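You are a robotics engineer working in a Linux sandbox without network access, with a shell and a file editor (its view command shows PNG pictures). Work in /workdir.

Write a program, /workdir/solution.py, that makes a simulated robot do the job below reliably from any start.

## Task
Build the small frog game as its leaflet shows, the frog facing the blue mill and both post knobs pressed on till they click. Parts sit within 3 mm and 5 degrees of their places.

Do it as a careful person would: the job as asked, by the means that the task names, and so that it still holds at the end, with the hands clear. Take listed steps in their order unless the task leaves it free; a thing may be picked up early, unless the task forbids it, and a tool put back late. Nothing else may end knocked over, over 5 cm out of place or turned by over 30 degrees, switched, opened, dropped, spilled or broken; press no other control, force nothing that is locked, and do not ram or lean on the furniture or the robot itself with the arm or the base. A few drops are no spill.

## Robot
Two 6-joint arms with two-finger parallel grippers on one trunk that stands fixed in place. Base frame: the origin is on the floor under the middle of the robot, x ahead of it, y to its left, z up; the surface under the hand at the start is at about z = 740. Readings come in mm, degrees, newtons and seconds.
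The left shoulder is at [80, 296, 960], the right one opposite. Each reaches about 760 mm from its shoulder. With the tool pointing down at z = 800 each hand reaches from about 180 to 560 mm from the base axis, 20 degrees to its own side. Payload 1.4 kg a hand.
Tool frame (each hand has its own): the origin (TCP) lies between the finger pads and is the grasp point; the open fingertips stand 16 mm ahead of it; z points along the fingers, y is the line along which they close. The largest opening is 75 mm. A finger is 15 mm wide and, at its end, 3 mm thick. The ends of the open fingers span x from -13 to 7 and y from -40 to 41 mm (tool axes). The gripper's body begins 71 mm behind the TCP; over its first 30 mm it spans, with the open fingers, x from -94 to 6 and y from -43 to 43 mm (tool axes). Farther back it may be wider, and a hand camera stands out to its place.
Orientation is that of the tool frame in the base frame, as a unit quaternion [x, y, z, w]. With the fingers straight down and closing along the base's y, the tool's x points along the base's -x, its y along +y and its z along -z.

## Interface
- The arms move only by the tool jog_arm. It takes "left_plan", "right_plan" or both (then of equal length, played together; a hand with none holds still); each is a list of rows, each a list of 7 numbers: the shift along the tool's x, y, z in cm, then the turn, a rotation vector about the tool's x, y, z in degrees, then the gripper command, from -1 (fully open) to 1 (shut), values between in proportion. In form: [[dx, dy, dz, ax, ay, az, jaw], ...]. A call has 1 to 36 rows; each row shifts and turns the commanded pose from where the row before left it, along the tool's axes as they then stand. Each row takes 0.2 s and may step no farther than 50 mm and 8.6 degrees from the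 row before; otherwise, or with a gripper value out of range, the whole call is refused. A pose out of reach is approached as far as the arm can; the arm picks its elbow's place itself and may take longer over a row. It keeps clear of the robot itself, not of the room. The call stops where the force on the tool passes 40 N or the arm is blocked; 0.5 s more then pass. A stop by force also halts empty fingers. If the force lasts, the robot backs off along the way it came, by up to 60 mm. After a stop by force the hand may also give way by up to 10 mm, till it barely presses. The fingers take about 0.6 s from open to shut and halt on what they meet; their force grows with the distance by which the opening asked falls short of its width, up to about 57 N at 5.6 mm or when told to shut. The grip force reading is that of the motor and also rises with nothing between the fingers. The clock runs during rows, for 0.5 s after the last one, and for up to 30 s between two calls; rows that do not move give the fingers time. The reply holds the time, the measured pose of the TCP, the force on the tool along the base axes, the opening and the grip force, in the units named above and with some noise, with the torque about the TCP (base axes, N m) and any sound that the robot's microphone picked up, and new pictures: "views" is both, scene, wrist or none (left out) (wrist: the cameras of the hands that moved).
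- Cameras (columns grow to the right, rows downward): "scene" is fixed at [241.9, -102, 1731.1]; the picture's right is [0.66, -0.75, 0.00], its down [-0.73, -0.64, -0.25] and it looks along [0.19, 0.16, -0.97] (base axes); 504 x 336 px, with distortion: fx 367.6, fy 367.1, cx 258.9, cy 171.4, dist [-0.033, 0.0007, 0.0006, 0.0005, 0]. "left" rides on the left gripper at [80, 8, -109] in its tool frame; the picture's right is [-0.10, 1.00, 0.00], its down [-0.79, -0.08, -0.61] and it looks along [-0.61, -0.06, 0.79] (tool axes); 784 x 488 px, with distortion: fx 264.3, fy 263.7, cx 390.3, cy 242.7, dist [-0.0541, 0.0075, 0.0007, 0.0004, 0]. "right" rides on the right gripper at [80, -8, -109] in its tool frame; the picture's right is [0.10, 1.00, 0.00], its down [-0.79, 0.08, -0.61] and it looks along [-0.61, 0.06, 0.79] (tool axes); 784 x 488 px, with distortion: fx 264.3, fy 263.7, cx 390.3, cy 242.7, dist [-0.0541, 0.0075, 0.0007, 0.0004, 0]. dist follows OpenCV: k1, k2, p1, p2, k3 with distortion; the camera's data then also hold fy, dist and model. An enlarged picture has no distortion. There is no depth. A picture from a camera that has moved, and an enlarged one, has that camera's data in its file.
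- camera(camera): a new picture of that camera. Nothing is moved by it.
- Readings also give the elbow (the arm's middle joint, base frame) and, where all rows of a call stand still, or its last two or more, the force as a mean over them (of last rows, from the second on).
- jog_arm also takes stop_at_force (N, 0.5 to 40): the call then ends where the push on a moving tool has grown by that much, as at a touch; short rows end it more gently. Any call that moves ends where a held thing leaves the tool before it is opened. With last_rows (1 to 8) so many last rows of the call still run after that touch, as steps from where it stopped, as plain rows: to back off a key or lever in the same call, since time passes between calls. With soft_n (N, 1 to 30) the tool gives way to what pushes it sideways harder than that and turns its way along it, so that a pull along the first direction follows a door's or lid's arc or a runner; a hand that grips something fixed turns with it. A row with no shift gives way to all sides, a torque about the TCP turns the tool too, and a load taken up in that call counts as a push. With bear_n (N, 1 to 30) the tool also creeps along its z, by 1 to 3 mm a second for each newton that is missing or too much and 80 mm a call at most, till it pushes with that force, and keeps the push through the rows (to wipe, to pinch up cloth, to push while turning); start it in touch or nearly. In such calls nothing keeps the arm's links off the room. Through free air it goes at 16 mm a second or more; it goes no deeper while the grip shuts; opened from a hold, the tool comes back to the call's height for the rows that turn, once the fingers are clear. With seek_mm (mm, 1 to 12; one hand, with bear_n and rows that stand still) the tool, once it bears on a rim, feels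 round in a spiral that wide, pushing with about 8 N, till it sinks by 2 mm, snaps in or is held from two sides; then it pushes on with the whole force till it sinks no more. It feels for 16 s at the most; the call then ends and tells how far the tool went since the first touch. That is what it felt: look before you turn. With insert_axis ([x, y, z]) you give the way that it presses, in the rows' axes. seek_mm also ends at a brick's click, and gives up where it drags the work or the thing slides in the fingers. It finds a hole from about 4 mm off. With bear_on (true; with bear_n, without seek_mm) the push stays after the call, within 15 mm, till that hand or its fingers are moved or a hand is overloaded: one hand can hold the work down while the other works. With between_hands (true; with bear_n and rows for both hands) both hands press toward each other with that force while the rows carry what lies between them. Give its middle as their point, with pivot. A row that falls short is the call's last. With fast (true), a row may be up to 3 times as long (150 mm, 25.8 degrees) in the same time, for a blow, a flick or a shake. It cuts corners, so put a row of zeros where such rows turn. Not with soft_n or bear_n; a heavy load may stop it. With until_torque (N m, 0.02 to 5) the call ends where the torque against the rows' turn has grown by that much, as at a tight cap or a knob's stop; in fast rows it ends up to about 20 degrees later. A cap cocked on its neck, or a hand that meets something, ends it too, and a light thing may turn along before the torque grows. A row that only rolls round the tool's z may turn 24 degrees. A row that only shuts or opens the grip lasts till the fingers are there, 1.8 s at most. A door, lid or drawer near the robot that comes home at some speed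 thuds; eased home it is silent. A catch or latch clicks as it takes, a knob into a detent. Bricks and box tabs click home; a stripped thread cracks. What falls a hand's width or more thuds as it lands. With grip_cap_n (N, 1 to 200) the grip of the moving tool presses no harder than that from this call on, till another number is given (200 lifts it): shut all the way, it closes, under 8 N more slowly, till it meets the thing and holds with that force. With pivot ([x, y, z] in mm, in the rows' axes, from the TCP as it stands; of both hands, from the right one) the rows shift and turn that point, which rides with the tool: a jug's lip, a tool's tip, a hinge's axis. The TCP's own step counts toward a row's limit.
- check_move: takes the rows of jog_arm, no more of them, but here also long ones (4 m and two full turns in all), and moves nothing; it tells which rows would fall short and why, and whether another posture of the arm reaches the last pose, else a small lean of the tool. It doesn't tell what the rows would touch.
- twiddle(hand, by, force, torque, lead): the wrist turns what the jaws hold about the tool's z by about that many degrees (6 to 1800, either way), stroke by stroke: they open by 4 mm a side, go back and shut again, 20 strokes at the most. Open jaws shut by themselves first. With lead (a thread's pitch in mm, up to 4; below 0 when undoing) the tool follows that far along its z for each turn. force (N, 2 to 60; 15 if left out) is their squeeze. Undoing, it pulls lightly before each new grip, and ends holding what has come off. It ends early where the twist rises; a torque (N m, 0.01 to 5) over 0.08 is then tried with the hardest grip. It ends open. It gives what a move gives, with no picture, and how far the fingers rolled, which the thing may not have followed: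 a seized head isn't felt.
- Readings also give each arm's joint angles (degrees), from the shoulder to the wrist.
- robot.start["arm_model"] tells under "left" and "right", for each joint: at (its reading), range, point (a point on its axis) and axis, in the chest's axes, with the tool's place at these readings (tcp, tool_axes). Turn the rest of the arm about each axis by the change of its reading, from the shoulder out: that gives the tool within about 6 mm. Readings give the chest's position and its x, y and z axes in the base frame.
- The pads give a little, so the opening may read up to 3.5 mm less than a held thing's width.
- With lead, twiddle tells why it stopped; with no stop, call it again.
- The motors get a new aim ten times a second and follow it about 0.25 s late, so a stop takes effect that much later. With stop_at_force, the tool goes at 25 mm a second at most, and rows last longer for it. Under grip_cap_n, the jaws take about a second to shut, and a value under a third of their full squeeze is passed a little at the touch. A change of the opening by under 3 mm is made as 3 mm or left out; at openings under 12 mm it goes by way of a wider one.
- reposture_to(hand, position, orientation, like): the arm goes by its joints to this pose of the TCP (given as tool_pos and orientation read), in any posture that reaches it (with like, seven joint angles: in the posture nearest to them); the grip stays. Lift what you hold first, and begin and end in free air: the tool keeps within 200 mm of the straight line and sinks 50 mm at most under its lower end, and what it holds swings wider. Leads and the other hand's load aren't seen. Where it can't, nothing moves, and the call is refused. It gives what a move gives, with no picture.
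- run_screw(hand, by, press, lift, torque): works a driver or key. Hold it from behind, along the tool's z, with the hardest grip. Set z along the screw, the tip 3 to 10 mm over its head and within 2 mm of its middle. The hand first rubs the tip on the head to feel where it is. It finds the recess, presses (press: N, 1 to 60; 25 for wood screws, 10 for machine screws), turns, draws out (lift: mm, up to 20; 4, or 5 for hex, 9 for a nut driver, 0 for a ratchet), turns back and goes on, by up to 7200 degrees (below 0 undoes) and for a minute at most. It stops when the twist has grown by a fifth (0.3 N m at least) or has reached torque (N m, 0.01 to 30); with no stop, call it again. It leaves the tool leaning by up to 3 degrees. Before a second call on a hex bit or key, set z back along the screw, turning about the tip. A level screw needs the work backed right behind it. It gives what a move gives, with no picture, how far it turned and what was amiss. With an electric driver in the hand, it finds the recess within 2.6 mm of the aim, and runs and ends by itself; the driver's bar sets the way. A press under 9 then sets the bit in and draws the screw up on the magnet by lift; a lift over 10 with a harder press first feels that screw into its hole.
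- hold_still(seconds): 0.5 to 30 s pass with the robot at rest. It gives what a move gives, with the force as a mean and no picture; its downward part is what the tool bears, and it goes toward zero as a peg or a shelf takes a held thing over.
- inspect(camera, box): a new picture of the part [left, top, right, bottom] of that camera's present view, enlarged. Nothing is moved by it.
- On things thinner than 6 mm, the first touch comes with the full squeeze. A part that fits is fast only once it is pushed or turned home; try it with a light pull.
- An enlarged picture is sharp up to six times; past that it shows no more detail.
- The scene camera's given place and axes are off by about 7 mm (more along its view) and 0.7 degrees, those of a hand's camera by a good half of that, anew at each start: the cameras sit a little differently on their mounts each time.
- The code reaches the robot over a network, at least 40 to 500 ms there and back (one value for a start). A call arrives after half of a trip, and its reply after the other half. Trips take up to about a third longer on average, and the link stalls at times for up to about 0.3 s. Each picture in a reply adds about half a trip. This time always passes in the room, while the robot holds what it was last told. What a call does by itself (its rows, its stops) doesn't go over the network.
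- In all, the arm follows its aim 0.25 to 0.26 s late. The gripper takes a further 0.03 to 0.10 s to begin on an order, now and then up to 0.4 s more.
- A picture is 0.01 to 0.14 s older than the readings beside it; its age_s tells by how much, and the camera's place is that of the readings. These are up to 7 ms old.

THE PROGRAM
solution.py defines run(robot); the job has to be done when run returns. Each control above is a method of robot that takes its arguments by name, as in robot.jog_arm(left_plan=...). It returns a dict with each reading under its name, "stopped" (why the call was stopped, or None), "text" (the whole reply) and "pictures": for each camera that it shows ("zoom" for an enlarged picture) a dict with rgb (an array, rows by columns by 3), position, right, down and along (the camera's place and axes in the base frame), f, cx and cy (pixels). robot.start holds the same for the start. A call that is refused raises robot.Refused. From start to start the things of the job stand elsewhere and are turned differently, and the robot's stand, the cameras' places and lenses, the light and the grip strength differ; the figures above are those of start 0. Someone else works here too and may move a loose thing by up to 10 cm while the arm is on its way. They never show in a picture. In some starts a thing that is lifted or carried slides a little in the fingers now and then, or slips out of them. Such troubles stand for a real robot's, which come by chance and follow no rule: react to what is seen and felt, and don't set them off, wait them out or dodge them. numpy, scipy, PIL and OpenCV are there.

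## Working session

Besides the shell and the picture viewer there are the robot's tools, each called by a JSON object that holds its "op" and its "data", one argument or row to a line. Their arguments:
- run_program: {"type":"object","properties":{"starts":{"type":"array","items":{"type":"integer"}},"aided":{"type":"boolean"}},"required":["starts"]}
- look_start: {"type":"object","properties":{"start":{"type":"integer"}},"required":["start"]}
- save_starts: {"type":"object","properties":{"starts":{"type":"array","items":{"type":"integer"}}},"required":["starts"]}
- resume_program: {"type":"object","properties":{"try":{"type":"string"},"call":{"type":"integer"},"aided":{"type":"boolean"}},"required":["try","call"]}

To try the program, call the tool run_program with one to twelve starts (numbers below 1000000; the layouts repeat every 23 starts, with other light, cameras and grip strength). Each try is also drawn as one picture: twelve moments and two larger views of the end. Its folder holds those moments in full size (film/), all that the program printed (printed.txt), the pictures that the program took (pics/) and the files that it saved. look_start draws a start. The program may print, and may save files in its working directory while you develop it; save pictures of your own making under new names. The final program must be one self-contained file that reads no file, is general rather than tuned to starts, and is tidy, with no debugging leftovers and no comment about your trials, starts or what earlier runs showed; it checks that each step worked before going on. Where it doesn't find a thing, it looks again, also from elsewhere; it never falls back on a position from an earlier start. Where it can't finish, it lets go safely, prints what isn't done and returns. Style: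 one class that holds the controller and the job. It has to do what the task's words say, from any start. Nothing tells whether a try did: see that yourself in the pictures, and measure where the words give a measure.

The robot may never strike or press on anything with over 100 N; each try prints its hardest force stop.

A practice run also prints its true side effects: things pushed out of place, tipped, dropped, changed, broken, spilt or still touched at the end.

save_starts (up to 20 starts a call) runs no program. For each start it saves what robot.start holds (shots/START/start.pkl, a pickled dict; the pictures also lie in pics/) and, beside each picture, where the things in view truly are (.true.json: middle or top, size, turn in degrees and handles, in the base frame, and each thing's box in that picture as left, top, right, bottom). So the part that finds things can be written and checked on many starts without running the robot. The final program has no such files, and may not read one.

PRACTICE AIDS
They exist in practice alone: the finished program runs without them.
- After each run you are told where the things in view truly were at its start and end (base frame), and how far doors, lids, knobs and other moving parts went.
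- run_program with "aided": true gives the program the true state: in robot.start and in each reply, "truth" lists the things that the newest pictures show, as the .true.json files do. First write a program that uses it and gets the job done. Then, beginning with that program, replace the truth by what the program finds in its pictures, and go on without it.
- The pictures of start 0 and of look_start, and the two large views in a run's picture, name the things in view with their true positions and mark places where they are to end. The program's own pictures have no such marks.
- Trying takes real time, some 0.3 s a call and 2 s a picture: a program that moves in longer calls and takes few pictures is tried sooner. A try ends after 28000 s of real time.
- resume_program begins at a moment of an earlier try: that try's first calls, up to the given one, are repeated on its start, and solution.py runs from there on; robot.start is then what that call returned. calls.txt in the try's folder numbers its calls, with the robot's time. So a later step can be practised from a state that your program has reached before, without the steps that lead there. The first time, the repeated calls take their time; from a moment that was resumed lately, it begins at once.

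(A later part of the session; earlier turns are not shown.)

```bash
cd /workdir && cat src/i_plan.py src/h_map.py
```

```text
    # ------------------------------------------------------------ planning

    def strain(self, arm, model, grips, at, lift, world, spare=SPARE[0], least=0.8):
        """What each grip costs with the part at that pose, for the arm's posture and for want of room.

        Of the poses that look the same the best is taken; these are returned too. least is the smallest margin allowed.
        """
        tools = (at @ model.same)[:, None] @ grips.pose
        costs = ease(arm.name, arm.errors, tools, lift, least)
        for width in np.unique(grips.width):
            rooms, wide = np.where(np.isfinite(costs) & (grips.width == width), 99.0, -99.0), opening_for(width, spare)
            for rise, back, gap in ((0, 0, wide), (0, 0, width), (0, 0.5, wide), (0, 1, wide), (min(lift / 2, 16), 0, width), (lift, 0, width)):
                good = rooms > least - 0.5
                if good.any():
                    rooms[good] = np.minimum(rooms[good], self.hand_room(raised(tools[good], rise) @ pose(back * BACK[:3, 3]), gap, world, 7))
            good = rooms > least - 0.5
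            if good.any():
                between_arms = room_between({arm.name: joints_for(arm.name, tools[good]), arm.other.name: PARKED[arm.other.name]})
                rooms[good] = np.minimum(rooms[good], np.nan_to_num(between_arms, nan=99) - 10)
            tight = np.where(rooms > least - 0.5, 3 * ramp(rooms, 6.5, 1.5) ** 2 + 7 * ramp(rooms, 1.5, 0), np.inf)
            costs += np.where(grips.width == width, tight, 0)
        return costs.min(0), at @ model.same[costs.argmin(0)]

    def takes(self, thing, world):
        """The grips worth trying on the part, what taking it with each costs each arm, and the part's poses that go with them."""
        def judged(grips):
            costs, poses = zip(*(self.strain(arm, thing.model, grips, thing.pose, self.rise(thing), world) for arm in self.arms.values()))
            whim = self.random.uniform(0, min(self.setbacks, 3), (len(grips.cost), 2))
            return Record(**vars(grips), take=np.stack(costs, 1) + grips.cost[:, None] + whim, start=np.stack(poses, 1))

        grips = judged(grips_of(thing.kind))
        if grips.take.min() > 3 and thing.model.radius < 50:
            askew = judged(grips_of(thing.kind, True))
            askew.take += 1
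            grips = joined(grips, rows_of(askew, np.unique(np.argsort(askew.take, 0)[:20])))
        return grips

    def built_up_to(self, kind):
        """Stand-ins for the parts that will be on the base before this kind."""
        return [Record(model=KIT[earlier], pose=self.base.pose @ seat)
                for earlier in set(ORDER[:ORDER.index(kind)]) for seat in KIT[earlier].seats]

    def free_seats(self, kind):
        return [k for k in range(len(KIT[kind].seats)) if not any(t.kind == kind and t.seat == k for t in self.things)]

    def resting_places(self, thing, world):
        """Poses in which the part could be put on the bare table, with what each costs; at a pinch, as it is held."""
        model, grid, count = thing.model, table_grid(4.0), 260 * min(1 + self.setbacks, 3)
        inland = ndimage.distance_transform_edt(self.bare) * 4
        rests = [(spin(rest), cost) for rest, cost in model.rests if cost < 5 or self.setbacks]
        rests += [(pose(axes=axes), 30) for arm in self.arms.values() if arm.held is thing and self.setbacks > 1
                  for axes in (thing.pose[:3, :3], turn(180 * Y) @ arm.grip[:3, :3])]
        cells = np.argwhere(inland > 12)
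        poses, costs = [], []
        for cell in cells[self.random.integers(len(cells), size=12 * count)] if len(cells) else []:
            rest, cost = rests[self.random.integers(len(rests))]
            at = spin(self.random.uniform(0, 360) * Z) @ rest @ pose(-model.middle)
            poses.append(pose(grid[tuple(cell)] - carry(at, model.corners)[:, 2].min() * Z) @ at)
            costs.append(cost)
        poses = np.reshape(poses, (-1, 4, 4))
        points = carry(poses, model.skin[::len(model.skin) // 80 + 1])
        cells = np.clip((points[..., :2] - grid[0, 0, :2]) / 4, 0, np.array(inland.shape) - 1).astype(int)
        rooms = np.full(len(poses), 40.0)
        for other in world:
            rooms = np.minimum(rooms, distance_to(other.model, carry(inverse(other.pose), points)).min(-1))
        good = np.flatnonzero((rooms > 14) & (inland[cells[..., 0], cells[..., 1]].min(-1) > 4))[:count]
        return poses[good], np.array(costs)[good] + 1.5 * ramp(rooms[good], 40, 14)

    def plan(self, thing, aside=False, coming=()):
        """The first move of the cheapest way to take the part to a seat, directly or by way of the table; None if there is none.

        At the seat, the camera had better look down than ahead. With aside, the part is put on the table in any case,
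        clear of what is coming. A part in a hand starts from there.
        """
        model, arms = thing.model, list(self.arms.values())
        seats = list(itertools.product(self.free_seats(thing.kind), model.plays))
        later = self.others(thing) + self.built_up_to(thing.kind) + list(coming)
        base = next((other.pose for other in coming if other.model is self.base.model), self.base.pose)
        holder = next((arm for arm in arms if arm.held is thing), None)
        if holder:
            grips = joined(grips_of(thing.kind), rows_of(grips_of(thing.kind), [0]))
            grips.pose[-1], grips.width[-1], grips.depth[-1] = inverse(holder.grip), holder.width, 0
            grips.take, grips.start = np.full((len(grips.cost), 2), np.inf), np.zeros((len(grips.cost), 2, 4, 4))
            grips.take[-1, arms.index(holder)] = 0
        else:
            grips = self.takes(thing, self.others(thing))
        take = grips.take.T

        def strains(*where):
            found = [self.strain(arm, model, grips, *where) for arm in arms]
            if holder:
                costs, poses = found[arms.index(holder)]
                costs[-1:], poses[-1:] = self.strain(holder, model, rows_of(grips, [-1]), *where, least=-0.4)
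            return [np.array(column) for column in zip(*found)]

        def move(a, g, cost, goal, seat):
            return Record(thing=thing, arm=arms[a], grip=rows_of(grips, g), start=grips.start[g, a], cost=cost, goal=goal, seat=seat)

        at_base = [other for other in later if other is not self.base or base is self.base.pose]
        seatings = [strains(base @ model.seats[k] @ play, model.lift + HOVER + 3, at_base, SPARE[-1]) for k, play in seats]
        seat_costs, seat_poses = map(np.array, zip(*seatings))
        seat_costs += 2.5 * ramp(-(seat_poses @ grips.pose)[..., 2, 0], 0.3, 0.85)
        put = np.where(grips.square, seat_costs.min(0), np.inf)
        a, g = np.unravel_index((take + put).argmin(), take.shape)
        k = seat_costs[:, a, g].argmin()
        best = None if aside or np.isinf((take + put)[a, g]) else move(a, g, (take + put)[a, g], inverse(base) @ seat_poses[k, a, g], seats[k][0])
        if best and best.cost < REGRIP or np.isinf(take.min()) or np.isinf(put.min()) and not (holder or aside):
            return best
        places, place_costs = self.resting_places(thing, later)
        lowest = hand_balls(40)[ConvexHull(hand_balls(40)[:, :3]).vertices]
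        holds = np.full((len(places),) + take.shape, np.inf)
        for same in model.same[::len(model.same) // 9 + 1]:
            tools = (places @ same)[:, None] @ grips.pose
            high = (tools[..., 2, :3] @ lowest[:, :3].T - lowest[:, 3]).min(-1) + tools[..., 2, 3] > TABLE
            for a, arm in enumerate(arms):
                holds[:, a][high] = np.minimum(holds[:, a][high], ease(arm.name, arm.errors, tools[high], 30) + 0.3)
        checked, again = {}, np.where(grips.square & (grips.depth > 0), grips.cost, np.inf)
        for _ in range(min(40, len(places))):
            stops = holds + (REGRIP + place_costs)[:, None, None] / 2
            left = (stops + again + put).min((1, 2))
            for _ in range(2):
                left = (stops + again + np.minimum(put, (stops + left[:, None, None]).min(0))).min((1, 2))
            totals = take + stops + np.minimum(left, 50 if holder or aside else np.inf)[:, None, None]
            sure = np.isin(np.arange(len(places)), list(checked))[:, None, None]
            i, a, g = np.unravel_index((totals - 0.15 * len(checked) * sure).argmin(), totals.shape)
            if totals[i, a, g] >= (best.cost if best else np.inf):
                break
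            if i in checked:
                return move(a, g, totals[i, a, g], checked[i][a, g], None)
            holds[i], checked[i] = strains(places[i], 30, later)
        return best

    def rise(self, thing):
        """How far the part has to be lifted to come free."""
        over_base = (np.abs(carry(inverse(self.base.pose) @ thing.pose, thing.model.middle)[:2]) < self.base.model.high[:2]).all()
        return max(30, thing.model.lift + 12 if over_base else 0)

    def shut_in(self, kind):
        """A later part that would be hard to get at once this kind is on the base, or None."""
        coming = [Record(model=KIT[kind], pose=self.base.pose @ seat) for seat in KIT[kind].seats]
        for thing in self.loose():
            if thing.kind != kind and norm(thing.pose[:2, 3] - self.base.pose[:2, 3]) < 260:
                before, after = (self.takes(thing, self.others(thing) + more).take.min() for more in ([], coming))
                if after > before + 1.5:
                    return thing
        return None

    def blocking(self, kind):
        """A later part that keeps the hands from a part of this kind, or None."""
        for thing, other in itertools.product(self.loose(kind), self.loose()):
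            if other.kind != kind and gap_between(other, thing) < 45:
                world = self.others(thing, other)
                if self.takes(thing, world).take.min() < self.takes(thing, world + [other]).take.min() - 5:
                    return other
        return None

    def seat_cost(self, kind, world):
        """What the best grip costs at the hardest seat of this kind."""
        model, grips, world = KIT[kind], grips_of(kind), world + self.built_up_to(kind)
        return max(min((self.strain(arm, model, grips, self.base.pose @ seat, model.lift + HOVER + 3, world, SPARE[-1])[0] + grips.cost).min()
                       for arm in self.arms.values()) for seat in model.seats)

    def pull_for(self, kinds):
        """How far to draw the base nearer so that these kinds and their seats are within reach, and the parts in its way."""
        home, options, easy = self.base.pose, [], max(5.5 - 0.7 * self.setbacks, 3.5)
        free = [thing for thing in self.others(self.base) if thing.seat is None]
        gaps = [min(gap_between(thing, self.base) - 3, 12) for thing in free]
        for length in (0, 28, 42, 65, 90):
            self.move_base(pose(-length * X) @ home)
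            in_the_way = [thing for thing, gap in zip(free, gaps) if gap_between(thing, self.base) < gap]
            if length and length + self.pulled > MOST_PULL or any("holder" in thing.kind for thing in in_the_way):
                break
            world = self.others(*in_the_way)
            costs = [self.takes(thing, self.others(thing, *in_the_way)).take.min()
                     for thing in world if thing.kind in kinds and thing.seat is None and thing.pose[0, 3] > home[0, 3]]
            costs += [self.seat_cost(kind, [t for t in world if t.kind not in ORDER]) + 2.5 for kind in kinds]
            options.append((np.clip(costs, easy, 20).sum() + len(in_the_way) + length / 20, length, in_the_way))
            if max(costs) < easy + 1:
                break
        self.move_base(home)
        return min(options)[1:]
    # ------------------------------------------------------------ the map of the table

    def loose(self, *kinds):
        """The parts, of these kinds or of any, that are not in their places."""
        return [thing for thing in self.things if thing.kind in (kinds or ORDER) and thing.seat is None]

    def missing(self):
        """The kinds of the parts that are not on the map, each as often as it is lacking."""
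        return [kind for k, kind in enumerate(ORDER) if ORDER[:k + 1].count(kind) > sum(t.kind == kind for t in self.things)]

    def lose(self, thing, how):
        """Takes a part off the map, to be looked for round its last place."""
        self.things, self.lost_at = self.others(thing), carry(thing.pose, thing.model.middle)
        for arm in self.arms.values():
            arm.held = None if arm.held is thing else arm.held
        raise Trouble("the %s %s" % (thing.kind, how))

    def find_standing(self, model, views):
        """The pose in which the views show a large thing standing on the table, or None."""
        sights = [self.sight(view) for view in views]
        starts = standing_poses(model, views, [(self.base.model, self.base.pose)], 3)
        best = max((fit(model, start, sights, 10, count=300) for start in starts), key=lambda result: result.share * result.score)
        return levelled(best.pose) if best.share > 0.28 else None

    def find_boards(self, views):
        """Finds the boards' holder and what stands in each of its slots."""
        holder = self.find_standing(BOARDS, views)
        if holder is not None:
            boards = [self.add(kind, holder @ slot) for slot, kind in zip(SLOTS, ("side board", "side board", "back board"))]
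            self.add("board holder", holder)
            for board in boards:
                sights = [self.sight(view, board) for view in views]
                results = [fit(board.model, board.pose @ half, sights, 4, (2, 1), 300) for half in HALF_TURN]
                board.pose = max(results, key=lambda result: result.score).pose

    def spots_of(self, kinds, views):
        """Where the views show the colours of these parts, on the table or on the base: the likeliest places first."""
        def over_base(points):
            return (np.abs(carry(inverse(self.base.pose), points)[..., :2]) < self.base.model.high[:2]).all(-1)

        spots = []
        for colour in sorted({KIT[kind].colour_of for kind in kinds}):
            covers = [(t.model, t.pose) for t in self.things if t.model.colour_of == colour or t.model.high[2] > 60]
            alike = [(shape([p]), t.pose) for t in self.things for p in t.model.pieces if p.colour == colour or t is self.base and p.colour == WOOD]
            found = colour_spots(views, colour, covers, 0, lambda points: ~over_base(points))
            found += [(point, 0.6 * strength) for point, strength in colour_spots(views, colour, alike, DECK, over_base)]
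            found = [(point, strength * ramp(min(norm(point - at) for at in SHOULDER.values()), 760, 660)
                      * ramp(norm(point - self.base.pose[:3, 3]), 620, 380)) for point, strength in found]
            found.sort(key=lambda spot: -spot[1])
            wanted = sum(KIT[kind].colour_of == colour for kind in kinds)
            spots += [Record(colour=colour, point=point, rank=k - wanted, views=[]) for k, (point, strength) in enumerate(found) if strength > 0.12]
        seats = [(KIT[kind].colour_of, carry(self.base.pose @ KIT[kind].seats[k], KIT[kind].middle)) for kind in set(kinds) for k in self.free_seats(kind)]
        return spots + [Record(colour=colour, point=point, rank=-1, views=[]) for colour, point in seats if norm(point - self.lost_at) < 30]

    def find_parts(self, views):
        """Looks closely at the spots where the views may show the missing parts, and maps those that it recognises."""
        spots = self.spots_of(self.missing(), views)
        for ranks in (range(-9, 0), range(0, 2), range(2, 5)):
            sizes = {KIT[kind].colour_of: max(44, 1.1 * KIT[kind].radius) for kind in sorted(self.missing(), key=lambda kind: KIT[kind].radius)}
            batch = [spot for spot in spots if spot.rank in ranks and spot.colour in sizes]
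            if not batch:
                continue
            for arm, quality in self.tour(np.array([spot.point for spot in batch]), 2):
                for spot in itertools.compress(batch, quality > 0.15):
                    spot.views.append(self.zoom(arm, spot.point, sizes[spot.colour] + 4))
            results = []
            for spot in batch:
                sights = [self.sight(view) for view in spot.views[-3:]]
                covers = [(t.model, t.pose) for t in self.things if t.model.colour_of == spot.colour]
                blobs = [blob for blob in (blob_at(sight, spot.colour, spot.point, sizes[spot.colour], covers) for sight in sights) if blob.mask.any()]
                kinds = [kind for kind in dict.fromkeys(ORDER) if KIT[kind].colour_of == spot.colour and KIT[kind].radius < sizes[spot.colour]]
                if blobs:
                    results.append(max(((recognise(KIT[kind], spot.point, blobs, sights, self.things), kind) for kind in kinds), key=lambda pair: pair[0].merit))
            for result, kind in sorted(results, key=lambda pair: -pair[0].merit):
                middle = carry(result.pose, KIT[kind].middle)
                print("spot", kind, round(result.merit, 2), middle.round())  # DEV
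                if kind in self.missing() and result.merit > (0.4 - 0.03 * self.setbacks if kind == "knob" else 0.22) and all(
                        norm(middle - carry(t.pose, t.model.middle)) > 15 for t in self.things if t.kind == kind):
                    self.claim_seat(self.add(kind, settled(KIT[kind], result.pose)))

    def claim_seat(self, thing):
        """Counts a part that was found in one of its places as seated; a knob has to have clicked there."""
        for k in self.free_seats(thing.kind):
            for at in self.base.pose @ thing.model.seats[k] @ thing.model.same:
                if in_place(thing.kind, thing.pose, at) and (thing.kind != "knob" or k in self.pressed):
                    thing.pose, thing.seat = at, k
                    return

    def take_stock(self, views):
        """Maps the holders and all parts, and the bare table between them."""
        self.find_boards(views)
        for kind in ("rail", "peg holder"):
            at = self.find_standing(KIT[kind], views)
            if at is not None:
                self.add(kind, at)
        self.find_parts(views)
        self.bare = bare_table(views, self.things)

    def search(self, near):
        """Looks anew for the missing parts: round the point, then all over the table."""
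        grid = table_grid(45).reshape(-1, 3)
        grid = grid[(grid[:, 0] > 180) & (grid[:, 0] < 700) & (np.abs(grid[:, 1]) < 450)]
        for points, most in ((grid[norm(grid[:, :2] - near[:2]) < 150], 4), (grid, 9)):
            views = [self.see(arm) for arm, _ in self.tour(points, 3, most=most)]
            self.check_map(views)
            self.find_parts(views)
            if not self.missing():
                return

    def check_map(self, views):
        """Follows the base and the holders if they have been moved, and forgets the parts that are no longer in their places."""
        if not any(self.base_in(view) is not None for view in sorted(views, key=self.base_shows, reverse=True)[:3]):
            return
        for thing in list(self.things):
            sights = [self.sight(view, thing) for view in views]
            if thing is self.base or thing.seat is not None or thing.kind == "board holder" or any(arm.held is thing for arm in self.arms.values()):
                continue
            result = fit(thing.model, thing.pose, sights, 5, (3, 3), 300)
            if result.points > 60 and result.share < 0.2:
                self.things = self.others(thing)
                at = self.find_standing(thing.model, views) if hasattr(thing.model, "slices") else None
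                if at is not None:
                    self.add(thing.kind, at)

    def base_shows(self, view):
        """How many points of the base's outline the view should show."""
        return len(visible_outline(view, self.base.model, inverse(view.camera) @ self.base.pose, view.hand, 200).points)

    def base_in(self, view):
        """The base's pose as this view has it, or None. The map follows it if it has been moved."""
        at = self.find_base(view)
        if at is not None and max(np.array(apart(self.base.pose, levelled(at))) / (MOVED, 3)) > 1:
            print("base moved", offset(self.base.pose, at))  # DEV
            self.move_base(levelled(at))
        return at
```

```bash
cd /workdir && cat src/c_kit.py; cat dev/t48.py dev/t21.py; cat runs/040_start80/notes.txt | tail -40
```

```text
# ---------------------------------------------------------------- the kit
# A model stands on z = 0. The base's x runs along its width and its tall posts are at +y.

TABLE, DECK, RAIL = 740.0, 44.0, 134.0
HALF_TURN = [np.eye(4), spin(180 * Z)]
PEG_HOLES = [(0, 5, 15.2), (0, 75, 11.2)] + [(x, y, 9.2) for x in (-17, 17) for y in (-98, -53)]
ROUND_HOLES = ((0, -50), (-58, 30), (58, 30))
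SLOTS = [pose((0, y, 10)) for y in (-38, 0, 38)]


def peg(x, half, top):
    return convex([(x + a * w, b * w, z) for a in (-1, 1) for b in (-1, 1)
                   for w, z in ((half - 1.9, 0), (half, 2), (half, top))], YELLOW)


def slot_wall(middle, side, gap, width, top):
    """Section of one wall of a slot in the base, with its lead-in at the top."""
    return [(middle + side * a, z) for a, z in
            ((gap, DECK), (gap + width, DECK), (gap + width, top), (gap + 2, top), (gap, top - 3))]


def base_shape():
    pieces = [block((-110, 110), (-95, 95), (30, DECK), GREEN, 0.2), block((-110, 110), (-87, 95), (0, 30), RED, 0.5),
              block((-102, 102), (-95, -87), (0, 14), RED, 0.5)]
    rims = [rim(square(0, 30, 15.1), DECK, GREEN)] + [rim(ring(15.1, 24) + hole, DECK, GREEN) for hole in ROUND_HOLES]
    for s in (-1, 1):
        pieces += [block((s * 88, s * 110), (-95, -73), (DECK, DECK + 30), RED, 0.8),
                   block((s * 88, s * 110), (73, 95), (DECK, RAIL), RED, 0.8),
                   lathe([(4, RAIL), (4, 154), (1.5, 157)], 2, (s * 99, 84), WOOD, 16)]
        for t in (-1, 1):
            pieces += [prism(slot_wall(s * 99, t, 4.5, 5, DECK + 30), 1, (-73, -65), RED),
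                       prism(slot_wall(s * 99, t, 4.5, 5, DECK + 30), 1, (65, 73), RED),
                       prism(slot_wall(84, t, 4.5, 5, DECK + 86), 0, (s * 80, s * 88), RED),
                       prism(slot_wall(-50, t, 3, 5, DECK + 29), 0, (s * 19, s * 23), YELLOW)]
        rims += [rim(square(s * x, -50, 9.1), DECK, GREEN) for x in (41, 75)]
    return shape(pieces, rims)


def frog_shape():
    body = lathe([(14, 11.5), (20, 17), (21.3, 24), (20.7, 31), (17.7, 36.5), (11, 40.6), (3, 42.5)], 2, (0, 0.2), YELLOW, 24)
    pieces = [peg(0, 7, 16), convex(body.points * (1, 1.05, 1), YELLOW),
              block((-15.9, 15.9), (-32.9, -9), (20.3, 24.6), YELLOW, 1.4),
              block((-15.9, 15.9), (0, 25.9), (-2.6, 2.6), YELLOW, 1.4, pose((0, -32, 44.9), turn(-19 * X))),
              block((-12.9, 12.9), (-23.7, -12), (25.2, 38.2), PLAIN, 1.5)]
    for s in (-1, 1):
        pieces += [oval((s * 19, 8, 19.1), (6.5, 14.9, 9.2), YELLOW), oval((s * 16, -20, 15.1), (4.9, 7.9, 4), YELLOW),
                   oval((s * 10, -16, 46.7), (5.3, 5.3, 5.3), YELLOW)]
    return shape(pieces, spacing=3)


def mill_shape():
    return shape([lathe([(2.2, -27), (2.5, -26.7), (2.5, 26.7), (2.2, 27)], 0, (0, 12.7), PLAIN, 12)]
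                 + [block((-17.5, 17.5), (-17, 17), (-1, 1), BLUE, 0.2, pose(12.7 * Z, turn(a * X))) for a in (45, -45)], spacing=3)


def bridge_shape():
    return shape([block((-23, 23), (-6, 6), (31.5, 40), YELLOW, 2)] + [peg(x, 4, 11.4) for x in (-17, 17)]
                 + [block((x - 6, x + 6), (-6, 6), (11.4, 31.5), YELLOW, 0.6) for x in (-17, 17)], spacing=3)


def sun_shape():
    return shape([peg(0, 5, 11.4), block((-9, 9), (-6, 6), (11.4, 15.5), YELLOW, 0.8),
                  lathe([(18.7, -5.1), (20, -3.9), (20, 3.9), (18.7, 5.1)], 1, (0, 32.9), YELLOW, 24)], spacing=3)


def knob_shape():
    return shape([lathe([(10.7, 0), (10.7, 12)], 2, (0, 0), CREAM, 24),
                  lathe([(10.5, 12), (11.5, 15.6), (8.2, 23.1), (2, 26)], 2, (0, 0), CREAM, 24)], spacing=3)


def rail_shape():
    return shape([block((-112, 112), (-12, 12), (0, 13), GREEN, 0.2)],
                 [rim(outline, 13, GREEN) for outline in (square(0, 0, 11), ring(4.6, 16) + (99, 0), ring(4.6, 16) - (99, 0))], 5)


def board_holder_shape():
    return shape([block((-75, 75), (-52.5, 52.5), (0, 10), WOOD, 0.8)]
                 + [block((x - 7.7, x + 7.7), (y + s * 5, y + s * 11.5), (10, 28), WOOD, 0.5)
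                    for x in (-45.3, 45.3) for y in (-38, 0, 38) for s in (-1, 1)], spacing=10)


def peg_holder_shape():
    return shape([block((-30, 30), (-115, 95), (0, 24), WOOD, 0.2), block((-30, 30), (95, 115), (0, 11), WOOD, 0.2)],
                 [rim(square(*hole), 24, WOOD) for hole in PEG_HOLES], 10)


def described(model, colour, same=(np.eye(4),), twins=(), plays=(0 * Z,), touchy=(), **more):
    """The model with its main colour, the turns that leave it looking the same or nearly so, and what else is known of it."""
    twins, plays = ([pose(model.middle) @ spin(vector) @ pose(-model.middle) for vector in turns] for turns in (twins, plays))
    vars(model).update(colour_of=colour, same=np.array(same), twins=twins, plays=plays, touchy=list(touchy), **more)
    return model


# slices: level cuts, each (colour, z), by which it is searched for.
# seats: the part's poses on the base. plays: turns that it may have there. lift: how far above its seat it first meets the base.
# pinches: where it may be gripped, each (middle, closing axis, width, what that grip costs). touchy: more, which have to be square.
# rests: turns from upright in which it may be put on the table, each with a cost.
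UPRIGHT = 0 * Z
KIT = {
    "base": described(base_shape(), GREEN, slices=((GREEN, DECK - 3), (RED, DECK + 15), (RED, DECK + 65))),
    "board holder": described(board_holder_shape(), WOOD, HALF_TURN),
    "peg holder": described(peg_holder_shape(), WOOD, slices=((DARK, 24),), holes=np.array(PEG_HOLES)[:, :2]),
    "frog": described(
        frog_shape(), YELLOW, seats=[pose((0, 30, DECK - 11))], lift=11,
        rests=[(UPRIGHT, 1), (31 * X, 2), (-157 * X, 2)] + [((6, s * 36, 0), 1.5) for s in (1, -1)] + [(s * 111 * Y, 2) for s in (1, -1)],
        pinches=[((0, -15, 37), X, 38.5, 0), ((0, -4, 38), X, 38.5, 0.4), ((0, 8, 20), X, 51.2, 1), ((0, -5.2, 23), Y, 55, 2),
                 ((0, 0, 21.2), Z, 42.5, 2)]),
    "mill": described(
        mill_shape(), BLUE, [half @ pose(12.7 * Z) @ spin(a * X) @ pose(-12.7 * Z) for half in HALF_TURN for a in (0, 90, 180, 270)],
        seats=[pose((0, -50, DECK + 22.5 - 12.7))], plays=(0 * X, 45 * X), lift=9, rests=[(UPRIGHT, 0)],
        pinches=[((0, 0, 12.7), X, 54, 0), ((0, 8.5, 21.2), turn(45 * X) @ Z, 2, 0.8)], touchy=[((0, 0, 24), Y, 25.4, 0.8)]),
    "bridge": described(
        bridge_shape(), YELLOW, HALF_TURN, seats=[pose((x, -50, DECK - 11.4)) for x in (58, -58)], lift=11.4,
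        rests=[(UPRIGHT, 2.5), (90 * X, 0), (180 * X, 0.7), (90 * Y, 1.5)], twins=(180 * X, 90 * Y, -90 * Y),
        pinches=[((0, 0, 35), Y, 12, 0), ((16, 0, 30), Y, 12, 0.3), ((0, 0, 30), X, 46, 0.2), ((0, 3, 30), X, 46, 0.5),
                 ((17, 0, 19), X, 12, 0.8), ((0, 0, 35.7), Z, 8.5, 0.8), ((17, 0, 20), Z, 40, 2)]),
    "side board": described(
        shape([prism([(-72, 0), (72, 0), (72, 70), (42, 70), (-72, 30)], 1, (-4, 4), RED, 0.2)], spacing=5), RED,
        seats=[pose((x, 0, DECK), turn(90 * Z)) for x in (99, -99)], lift=30, rests=[(UPRIGHT, 1)], glancing=9,
        pinches=[((x, 0, min(45 + 0.35 * x, 58)), Y, 8, abs(x - 10) / 60) for x in (-45, -25, -5, 15, 35, 55)]),
    "back board": described(
        shape([block((-87, 87), (-4, 4), (0, 89), CREAM, 0.5)], spacing=5), CREAM, HALF_TURN,
        seats=[pose((0, 84, DECK))], lift=90, rests=[(UPRIGHT, 1.5)],
        pinches=[((x, 0, 78), Y, 8, abs(x) / 60) for x in (0, 25, 45, 60, 72)]),
    "rail": described(
        rail_shape(), GREEN, HALF_TURN, slices=((GREEN, 10),), seats=[pose((0, 84, RAIL))], lift=23, rests=[(UPRIGHT, 0)],
        pinches=[((x, 0, 8), Y, 24, abs(x) / 45) for x in (0, 25, 50, 75)]),
    "knob": described(
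        knob_shape(), CREAM, [spin(a * Z) for a in range(0, 360, 20)], seats=[pose((x, 84, RAIL + 13)) for x in (99, -99)], lift=10,
        rests=[(UPRIGHT, 0), (90 * X, 9)], pinches=[((0, 0, 14), X, 22.3, 0)]),
    "sun": described(
        sun_shape(), YELLOW, HALF_TURN, seats=[pose((0, 84, RAIL + 13 - 11.4))], lift=11.4, rests=[(UPRIGHT, 2), (92 * X, 0.3)],
        pinches=[((0, 0, 37), Y, 10.2, 0), ((0, 0, 6), X, 10, 1.5), ((0, 0, 26.4), Z, 52.9, 2)]
        + [((0, 0, 32.9), turn(a * Y) @ X, 40, 0.3 + abs(a) / 50) for a in range(0, 46, 15)]),
}
BOARDS = described(together([(KIT[kind], slot) for kind, slot in zip(("side board", "side board", "back board"), SLOTS)]),
                   RED, slices=((RED, 36), (RED, 60), (CREAM, 92)))
ORDER = ("frog", "mill", "bridge", "bridge", "side board", "side board", "back board", "rail", "knob", "knob", "sun")


@functools.lru_cache(None)
def assembly(seated):
    """The base with these parts on it, each (kind, number of its seat)."""
    return together([(KIT["base"], np.eye(4))] + [(KIT[kind], KIT[kind].seats[k]) for kind, k in seated])


# ---------------------------------------------------------------- the gripper, in the tool's frame

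WIDEST = 75.1
SPARE = (15, 12, 9)             # mm by which the fingers open beyond a part's width; in a tight seat, less
PADS = pose((0, 0, 10))         # where the fingertips press
BACK = pose((0, 0, -28))        # from a grip to where the hand starts its approach
FINGER = ((15.5, (-5, 5.5), (0, 2.3)), (-12, (-26, 6.5), (0, 7)), (-52, (-70, 6.5), (4, 23.5)), (-68, (-94, 6.5), (5, 24)))


def fingers(gap, sections=FINGER):
    return [piece for s in (-1, 1) for piece in loft([(z, xs, s * (gap / 2 + np.array(ys))) for z, xs, ys in sections], DARK)]


@functools.lru_cache(None)
def gripper(gap):
    """What the gripper hides from its camera."""
    return shape(fingers(gap) + [block((-100, 14), (-62, 62), (-66, -170), DARK)])


@functools.lru_cache(None)
def hand_balls(gap):
    """Points on the fingers and balls round the rest of the hand, as rows of x, y, z and radius."""
    near, far = skin_of(fingers(gap, FINGER[:2]), 4.5), skin_of(fingers(gap, FINGER[1:]), 9)
    body = [(x, y, -85, 18) for x in np.linspace(-80, -8, 5) for y in np.linspace(-30, 30, 4)]
    body += [(-44, 0, z, 36) for z in (-115, -140)] + [(-44, 0, -175, 50)]
    body += [(x, 0, -122, 12) for x in (0, 20, 40, 60)] + [(84, y, -113, 15) for y in (-7, 7)]
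    return np.vstack([np.c_[near, np.zeros(len(near))], np.c_[far, np.ones(len(far))], body])


def hand_at(tools, gap, load=None):
    """The balls of the hand, and the points of its load, at these tool poses."""
    balls = hand_balls(round(gap))
    if load is not None:
        balls = np.vstack([balls, np.c_[load, np.zeros(len(load))]])
    points = carry(tools, balls[:, :3])
    return np.concatenate([points, np.broadcast_to(balls[:, 3:], points.shape[:-1] + (1,))], -1)


def opening_for(width, spare=SPARE[0]):
    return min(width + spare, WIDEST)


def hand_clears(model, tools, gap):
    """The room between the hand and the model at each tool pose, given in the model's frame."""
    balls = hand_at(tools, gap)
    return (distance_to(model, balls[..., :3]) - balls[..., 3]).min(-1)


def joined(*tables):
    """Tables of equal columns, one after the other."""
    return Record(**{key: np.concatenate([vars(table)[key] for table in tables]) for key in vars(tables[0])})


def rows_of(table, which):
    return Record(**{key: column[which] for key, column in vars(table).items()})


@functools.lru_cache(None)
def grips_of(kind, askew=False):
    """The grips of a part: tool poses in its frame, of those that look the same one each, with widths and costs.

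    Grips that are askew do not meet the part's faces squarely; they serve to fetch it from a tight place.
    """
    model, tables = KIT[kind], []
    twists = [(a, 0, b) for a in (-26, -13, 0, 13, 26) for b in (-36, -24, -12, 0, 12, 24, 36) if a or b] if askew else [0 * Z]
    for middle, axis, width, cost in model.pinches + ([] if askew else model.touchy):
        poses, costs = [], []
        for angle, flip, (depth, more) in itertools.product(range(0, 360, 8), (1, -1), ((12.5, 0.9), (9, 0.3), (4, 0))):
            along = turn(angle * axis) @ unit(np.cross(axis, np.cross(axis, Y if axis is Z else Z)))
            tool = pose(middle - depth * along, np.c_[np.cross(flip * axis, along), flip * axis, along])
            if not poses or np.abs((model.same @ tool)[:, None] - poses).max((2, 3)).min() > 0.01:
                if hand_clears(model, tool, width + 3) > 0.3:
                    poses.append(tool)
                    costs.append((cost + more, depth))
        costs, depths = np.transpose(costs)
        for twist in twists:
            about = pose(depths[:, None] * Z)
            tools = poses @ about @ spin(twist) @ inverse(about)
            wide = min(width + norm(twist) // 12 * 6, WIDEST - 9)
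            good = np.minimum(hand_clears(model, tools, opening_for(wide)), hand_clears(model, tools @ BACK, opening_for(wide))) > 3
            alike = {key: np.array([value] * len(tools)) for key, value in dict(width=wide, square=not askew, middle=middle, axis=axis).items()}
            tables.append(rows_of(Record(pose=tools, depth=depths, cost=costs + norm(twist) / 12, **alike), good))
    return joined(*tables)


def squared(at, grip):
    """How a part, at that pose in the tool's frame, lies once the fingers have shut on it with that grip."""
    axis, middle = at[:3, :3] @ grip.axis, carry(at, grip.middle)
    swing = unit(np.cross(axis, np.sign(axis[1]) * Y)) * np.degrees(np.arccos(min(abs(axis[1]), 1)))
    return pose(middle * (1, 0, 1)) @ spin(swing) @ pose(-middle) @ at
exec(open('dev/t21.py').read().split("if __name")[0])
def why(g,th,n=7,askew=False):
    print('---',th.kind,desc(th.pose@pose(th.model.middle)))
    gr=grips_of(th.kind,askew); T=((th.pose@th.model.same)[:,None]@gr.pose).reshape(-1,4,4); W=np.tile(gr.width,len(th.model.same)); D=np.tile(gr.depth,len(th.model.same)); out=[]
    for h in HANDS:
        a=g.arms[h]; J=g.joints(a,T); lw=np.array([leeway(h,g.joints(a,t)) for t in (T,raised(T,30),T@BACK)]); ok=np.flatnonzero(lw[0]>-3)
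        for k in ok[::len(ok)//400+1]:
            r=g.hand_room(T[k:k+1],opening_for(W[k]),g.others(th))[0]; out.append((min(lw[:,k].min()-1,r),h,k,J[k],lw[:,k],r))
    for s,h,k,j,lw,r in sorted(out,key=lambda o:-o[0])[:n]:
        print(h,'w%d d%d'%(W[k],D[k]),j.round(),lw.round(1),'room %.1f'%r,[(t.kind,round(float(x),1)) for t in g.others(th) for x in g.hand_room(T[k:k+1],opening_for(W[k]),[t]) if x<min(3,g.hand_room(T[k:k+1],opening_for(W[k]),[])[0]-.01)])
if __name__=='__main__':
    g=world(7); g.things=[t for t in g.things if t.kind!='bridge']; why(g,g.loose('rail')[0])
    g=world(16); why(g,g.loose('bridge')[0]); why(g,g.loose('bridge')[1],2)
    g=world(22); why(g,g.loose('bridge')[0],4); why(g,g.loose('bridge')[1],4)
    for st in (11,18):
        g=world(st); g.move_base(pose(-(42 if st==11 else 90)*X)@g.base.pose); why(g,g.loose('sun')[0],4); print(g.takes(g.loose('sun')[0],g.others(g.loose('sun')[0])).take.min(0))
exec(open('dev/lib.py').read())
from tab import truth
NAMES={'small frog game base':'base','brass frog':'frog','blue mill':'mill','yellow bridge':'bridge','sloping side board':'side board','lettered back board':'back board','top rail':'rail','yellow sun':'sun','post knob':'knob','board holder':'board holder','peg holder':'peg holder'}
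class R:
    def __init__(s,st): s.start=pickle.load(open(f'shots/{st}/start.pkl','rb'))
def world(st):
    g=FrogGame(R(st))
    for t in truth(st):
        k=NAMES.get(t['name'])
        if not k: continue
        m=KIT[k]; ax=turn(t['yaw']*Z)
        if (t['tilt'] or 0)>80: ax=ax@(turn(90*Y) if k=='bridge' and t['centre'][2]>755 else turn((-90 if st%23==16 else 90)*X))
        at=pose(t['centre'],ax)@pose(-m.middle); th=g.add(k,settled(m,at) if t['centre'][2]<785 else at)
        if k=='base': g.base=th; th.pose=levelled(at)
    G=table_grid(4.); feet=np.vstack([carry(t.pose,t.model.corners) for t in g.things]); g.bare=((G[...,:2]>feet[:,:2].min(0))&(G[...,:2]<feet[:,:2].max(0))).all(-1)&(G[...,0]<g.base.pose[0,3]+150)
    return g
def show(g,m):
    T=(m.goal if m.seat is None else g.base.pose@m.goal)@m.grip.pose
    return '%s%s w%d c%.1f t%d/%d%s'%(m.thing.kind[:4],m.arm.name[0].upper(),m.grip.width,m.cost,np.degrees(np.arccos(-0.99999*(m.start@m.grip.pose)[2,2])),np.degrees(np.arccos(-0.99999*T[2,2])),'' if m.seat is not None else ' >(%d,%d,%d)'%(*m.goal[:2,3],np.degrees(np.arccos(np.clip(m.goal[2,2],-1,1)))))
if __name__=='__main__':
  for st in map(int,sys.argv[1:]):
    g=world(st); out=[]; t0=time.time()
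    def fetch(things,aside=False,coming=()):
        ms=[m for m in (g.plan(t,aside,coming) for t in things) if m]
        if not ms: raise Trouble('no plan '+things[0].kind)
        m=min(ms,key=lambda m:m.cost); out.append('aside '*aside+show(g,m)); m.thing.pose,m.thing.seat=(m.goal if m.seat is None else g.base.pose@m.goal),m.seat
    def pull(n): g.stroke_for(pose(-n*X)@g.base.pose); out.append('PULL %d'%n); g.move_base(pose(-n*X)@g.base.pose); g.pulled+=n
    g.fetch,g.pull_base=fetch,pull
    for _ in range(40):
        if not g.to_do(): break
        try: g.step()
        except Trouble as e:
            if g.setbacks<2: g.setbacks+=1; out.append("Fail "+str(e)); continue
            g.setbacks=0
            out.append('FAIL '+str(e)); kind=g.to_do()[0]; th=g.loose(kind)[0]; th.seat=g.free_seats(kind)[0]; th.pose=g.base.pose@th.model.seats[th.seat]
    print(st,'%.0fs'%(time.time()-t0),len(out),' | '.join(o for o in out if '>' in o or o[0] in 'PF' or float(o.split(' c')[1].split()[0])>3.5),flush=True)
pull 30.6 [-30.6   1.4   4.3   0.3  -0.9   0. ] [12.1, -0.1, 6.3]
pull 36.0 [-36.    1.5   4.2   0.3  -0.8  -0.2] [15.1, 1.9, 5.9]
stroke right 23 [-16.6  -0.5   0.    0.    0.   -3.3] [11.4 -0.5  0.   0.   0.  -3.3]
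pull 0.0 [0. 0. 0. 0. 0. 0.] [-0.3, 1.5, 1.8]
pull 3.1 [-3.1 -1.1  2.6 -0.4 -1.6  0.6] [4.5, -0.9, -1.5]
pull 5.9 [-5.9 -2.   4.4 -0.6 -1.1  0. ] [4.6, -1.2, -0.8]
pull 7.4 [-7.4 -2.2  4.8 -0.7 -1.5  0.1] [4.8, -1.1, 0.2]
pull 8.7 [-8.7 -2.7  4.8 -0.5 -1.5  0. ] [2.0, 1.7, 1.0]
pull 9.1 [-9.1 -2.5  4.4 -0.4 -1.4 -0. ] [6.3, -1.5, 2.6]
pull 10.5 [-10.5  -2.6   3.8  -0.7  -1.5   0.1] [8.2, -0.6, 3.1]
pull 11.0 [-11.   -2.6   4.   -0.9  -1.7  -0. ] [8.0, -1.7, 3.3]
pull 12.1 [-12.1  -3.    3.8  -0.8  -1.4  -0.1] [10.3, -1.5, 2.2]
pull 15.4 [-15.4  -3.    4.3  -1.   -1.4   0.2] [9.2, -2.6, 3.9]
pull 19.7 [-19.7  -2.6   4.7  -0.4  -1.2  -0. ] [8.3, -1.1, 5.1]
pull 23.3 [-23.3  -2.5   5.8  -0.4  -1.2   0.1] [11.4, -2.0, 5.7]
pull 23.8 [-23.8  -2.3   5.5  -0.3  -1.1  -0.2] [8.4, -0.7, 6.4]
stroke left 15 [-6.7  0.4  0.   0.   0.   1.3] [ 4.6 -0.1  0.   0.   0.  -2. ]
Setback: no hand can get at the sun
   (call 564)
Setback: the sun cannot be got at as it seems to lie
   (call 564)
  -- search, call 564
spot sun 0.95 [ 578. -147.  753.]
Setback: no hand can get at the sun
   (call 576)
Setback: no hand can get at the sun
   (call 576)
Setback: the sun cannot be got at as it seems to lie
   (call 576)
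  -- search, call 576
spot sun 0.94 [ 576. -145.  753.]
Setback: no hand can get at the sun
   (call 590)
Setback: no hand can get at the sun
   (call 590)
Setback: the sun cannot be got at as it seems to lie
   (call 590)
Not done: sun
end call 591 t=1397 cpu=691
wall 2559 mem 680
```

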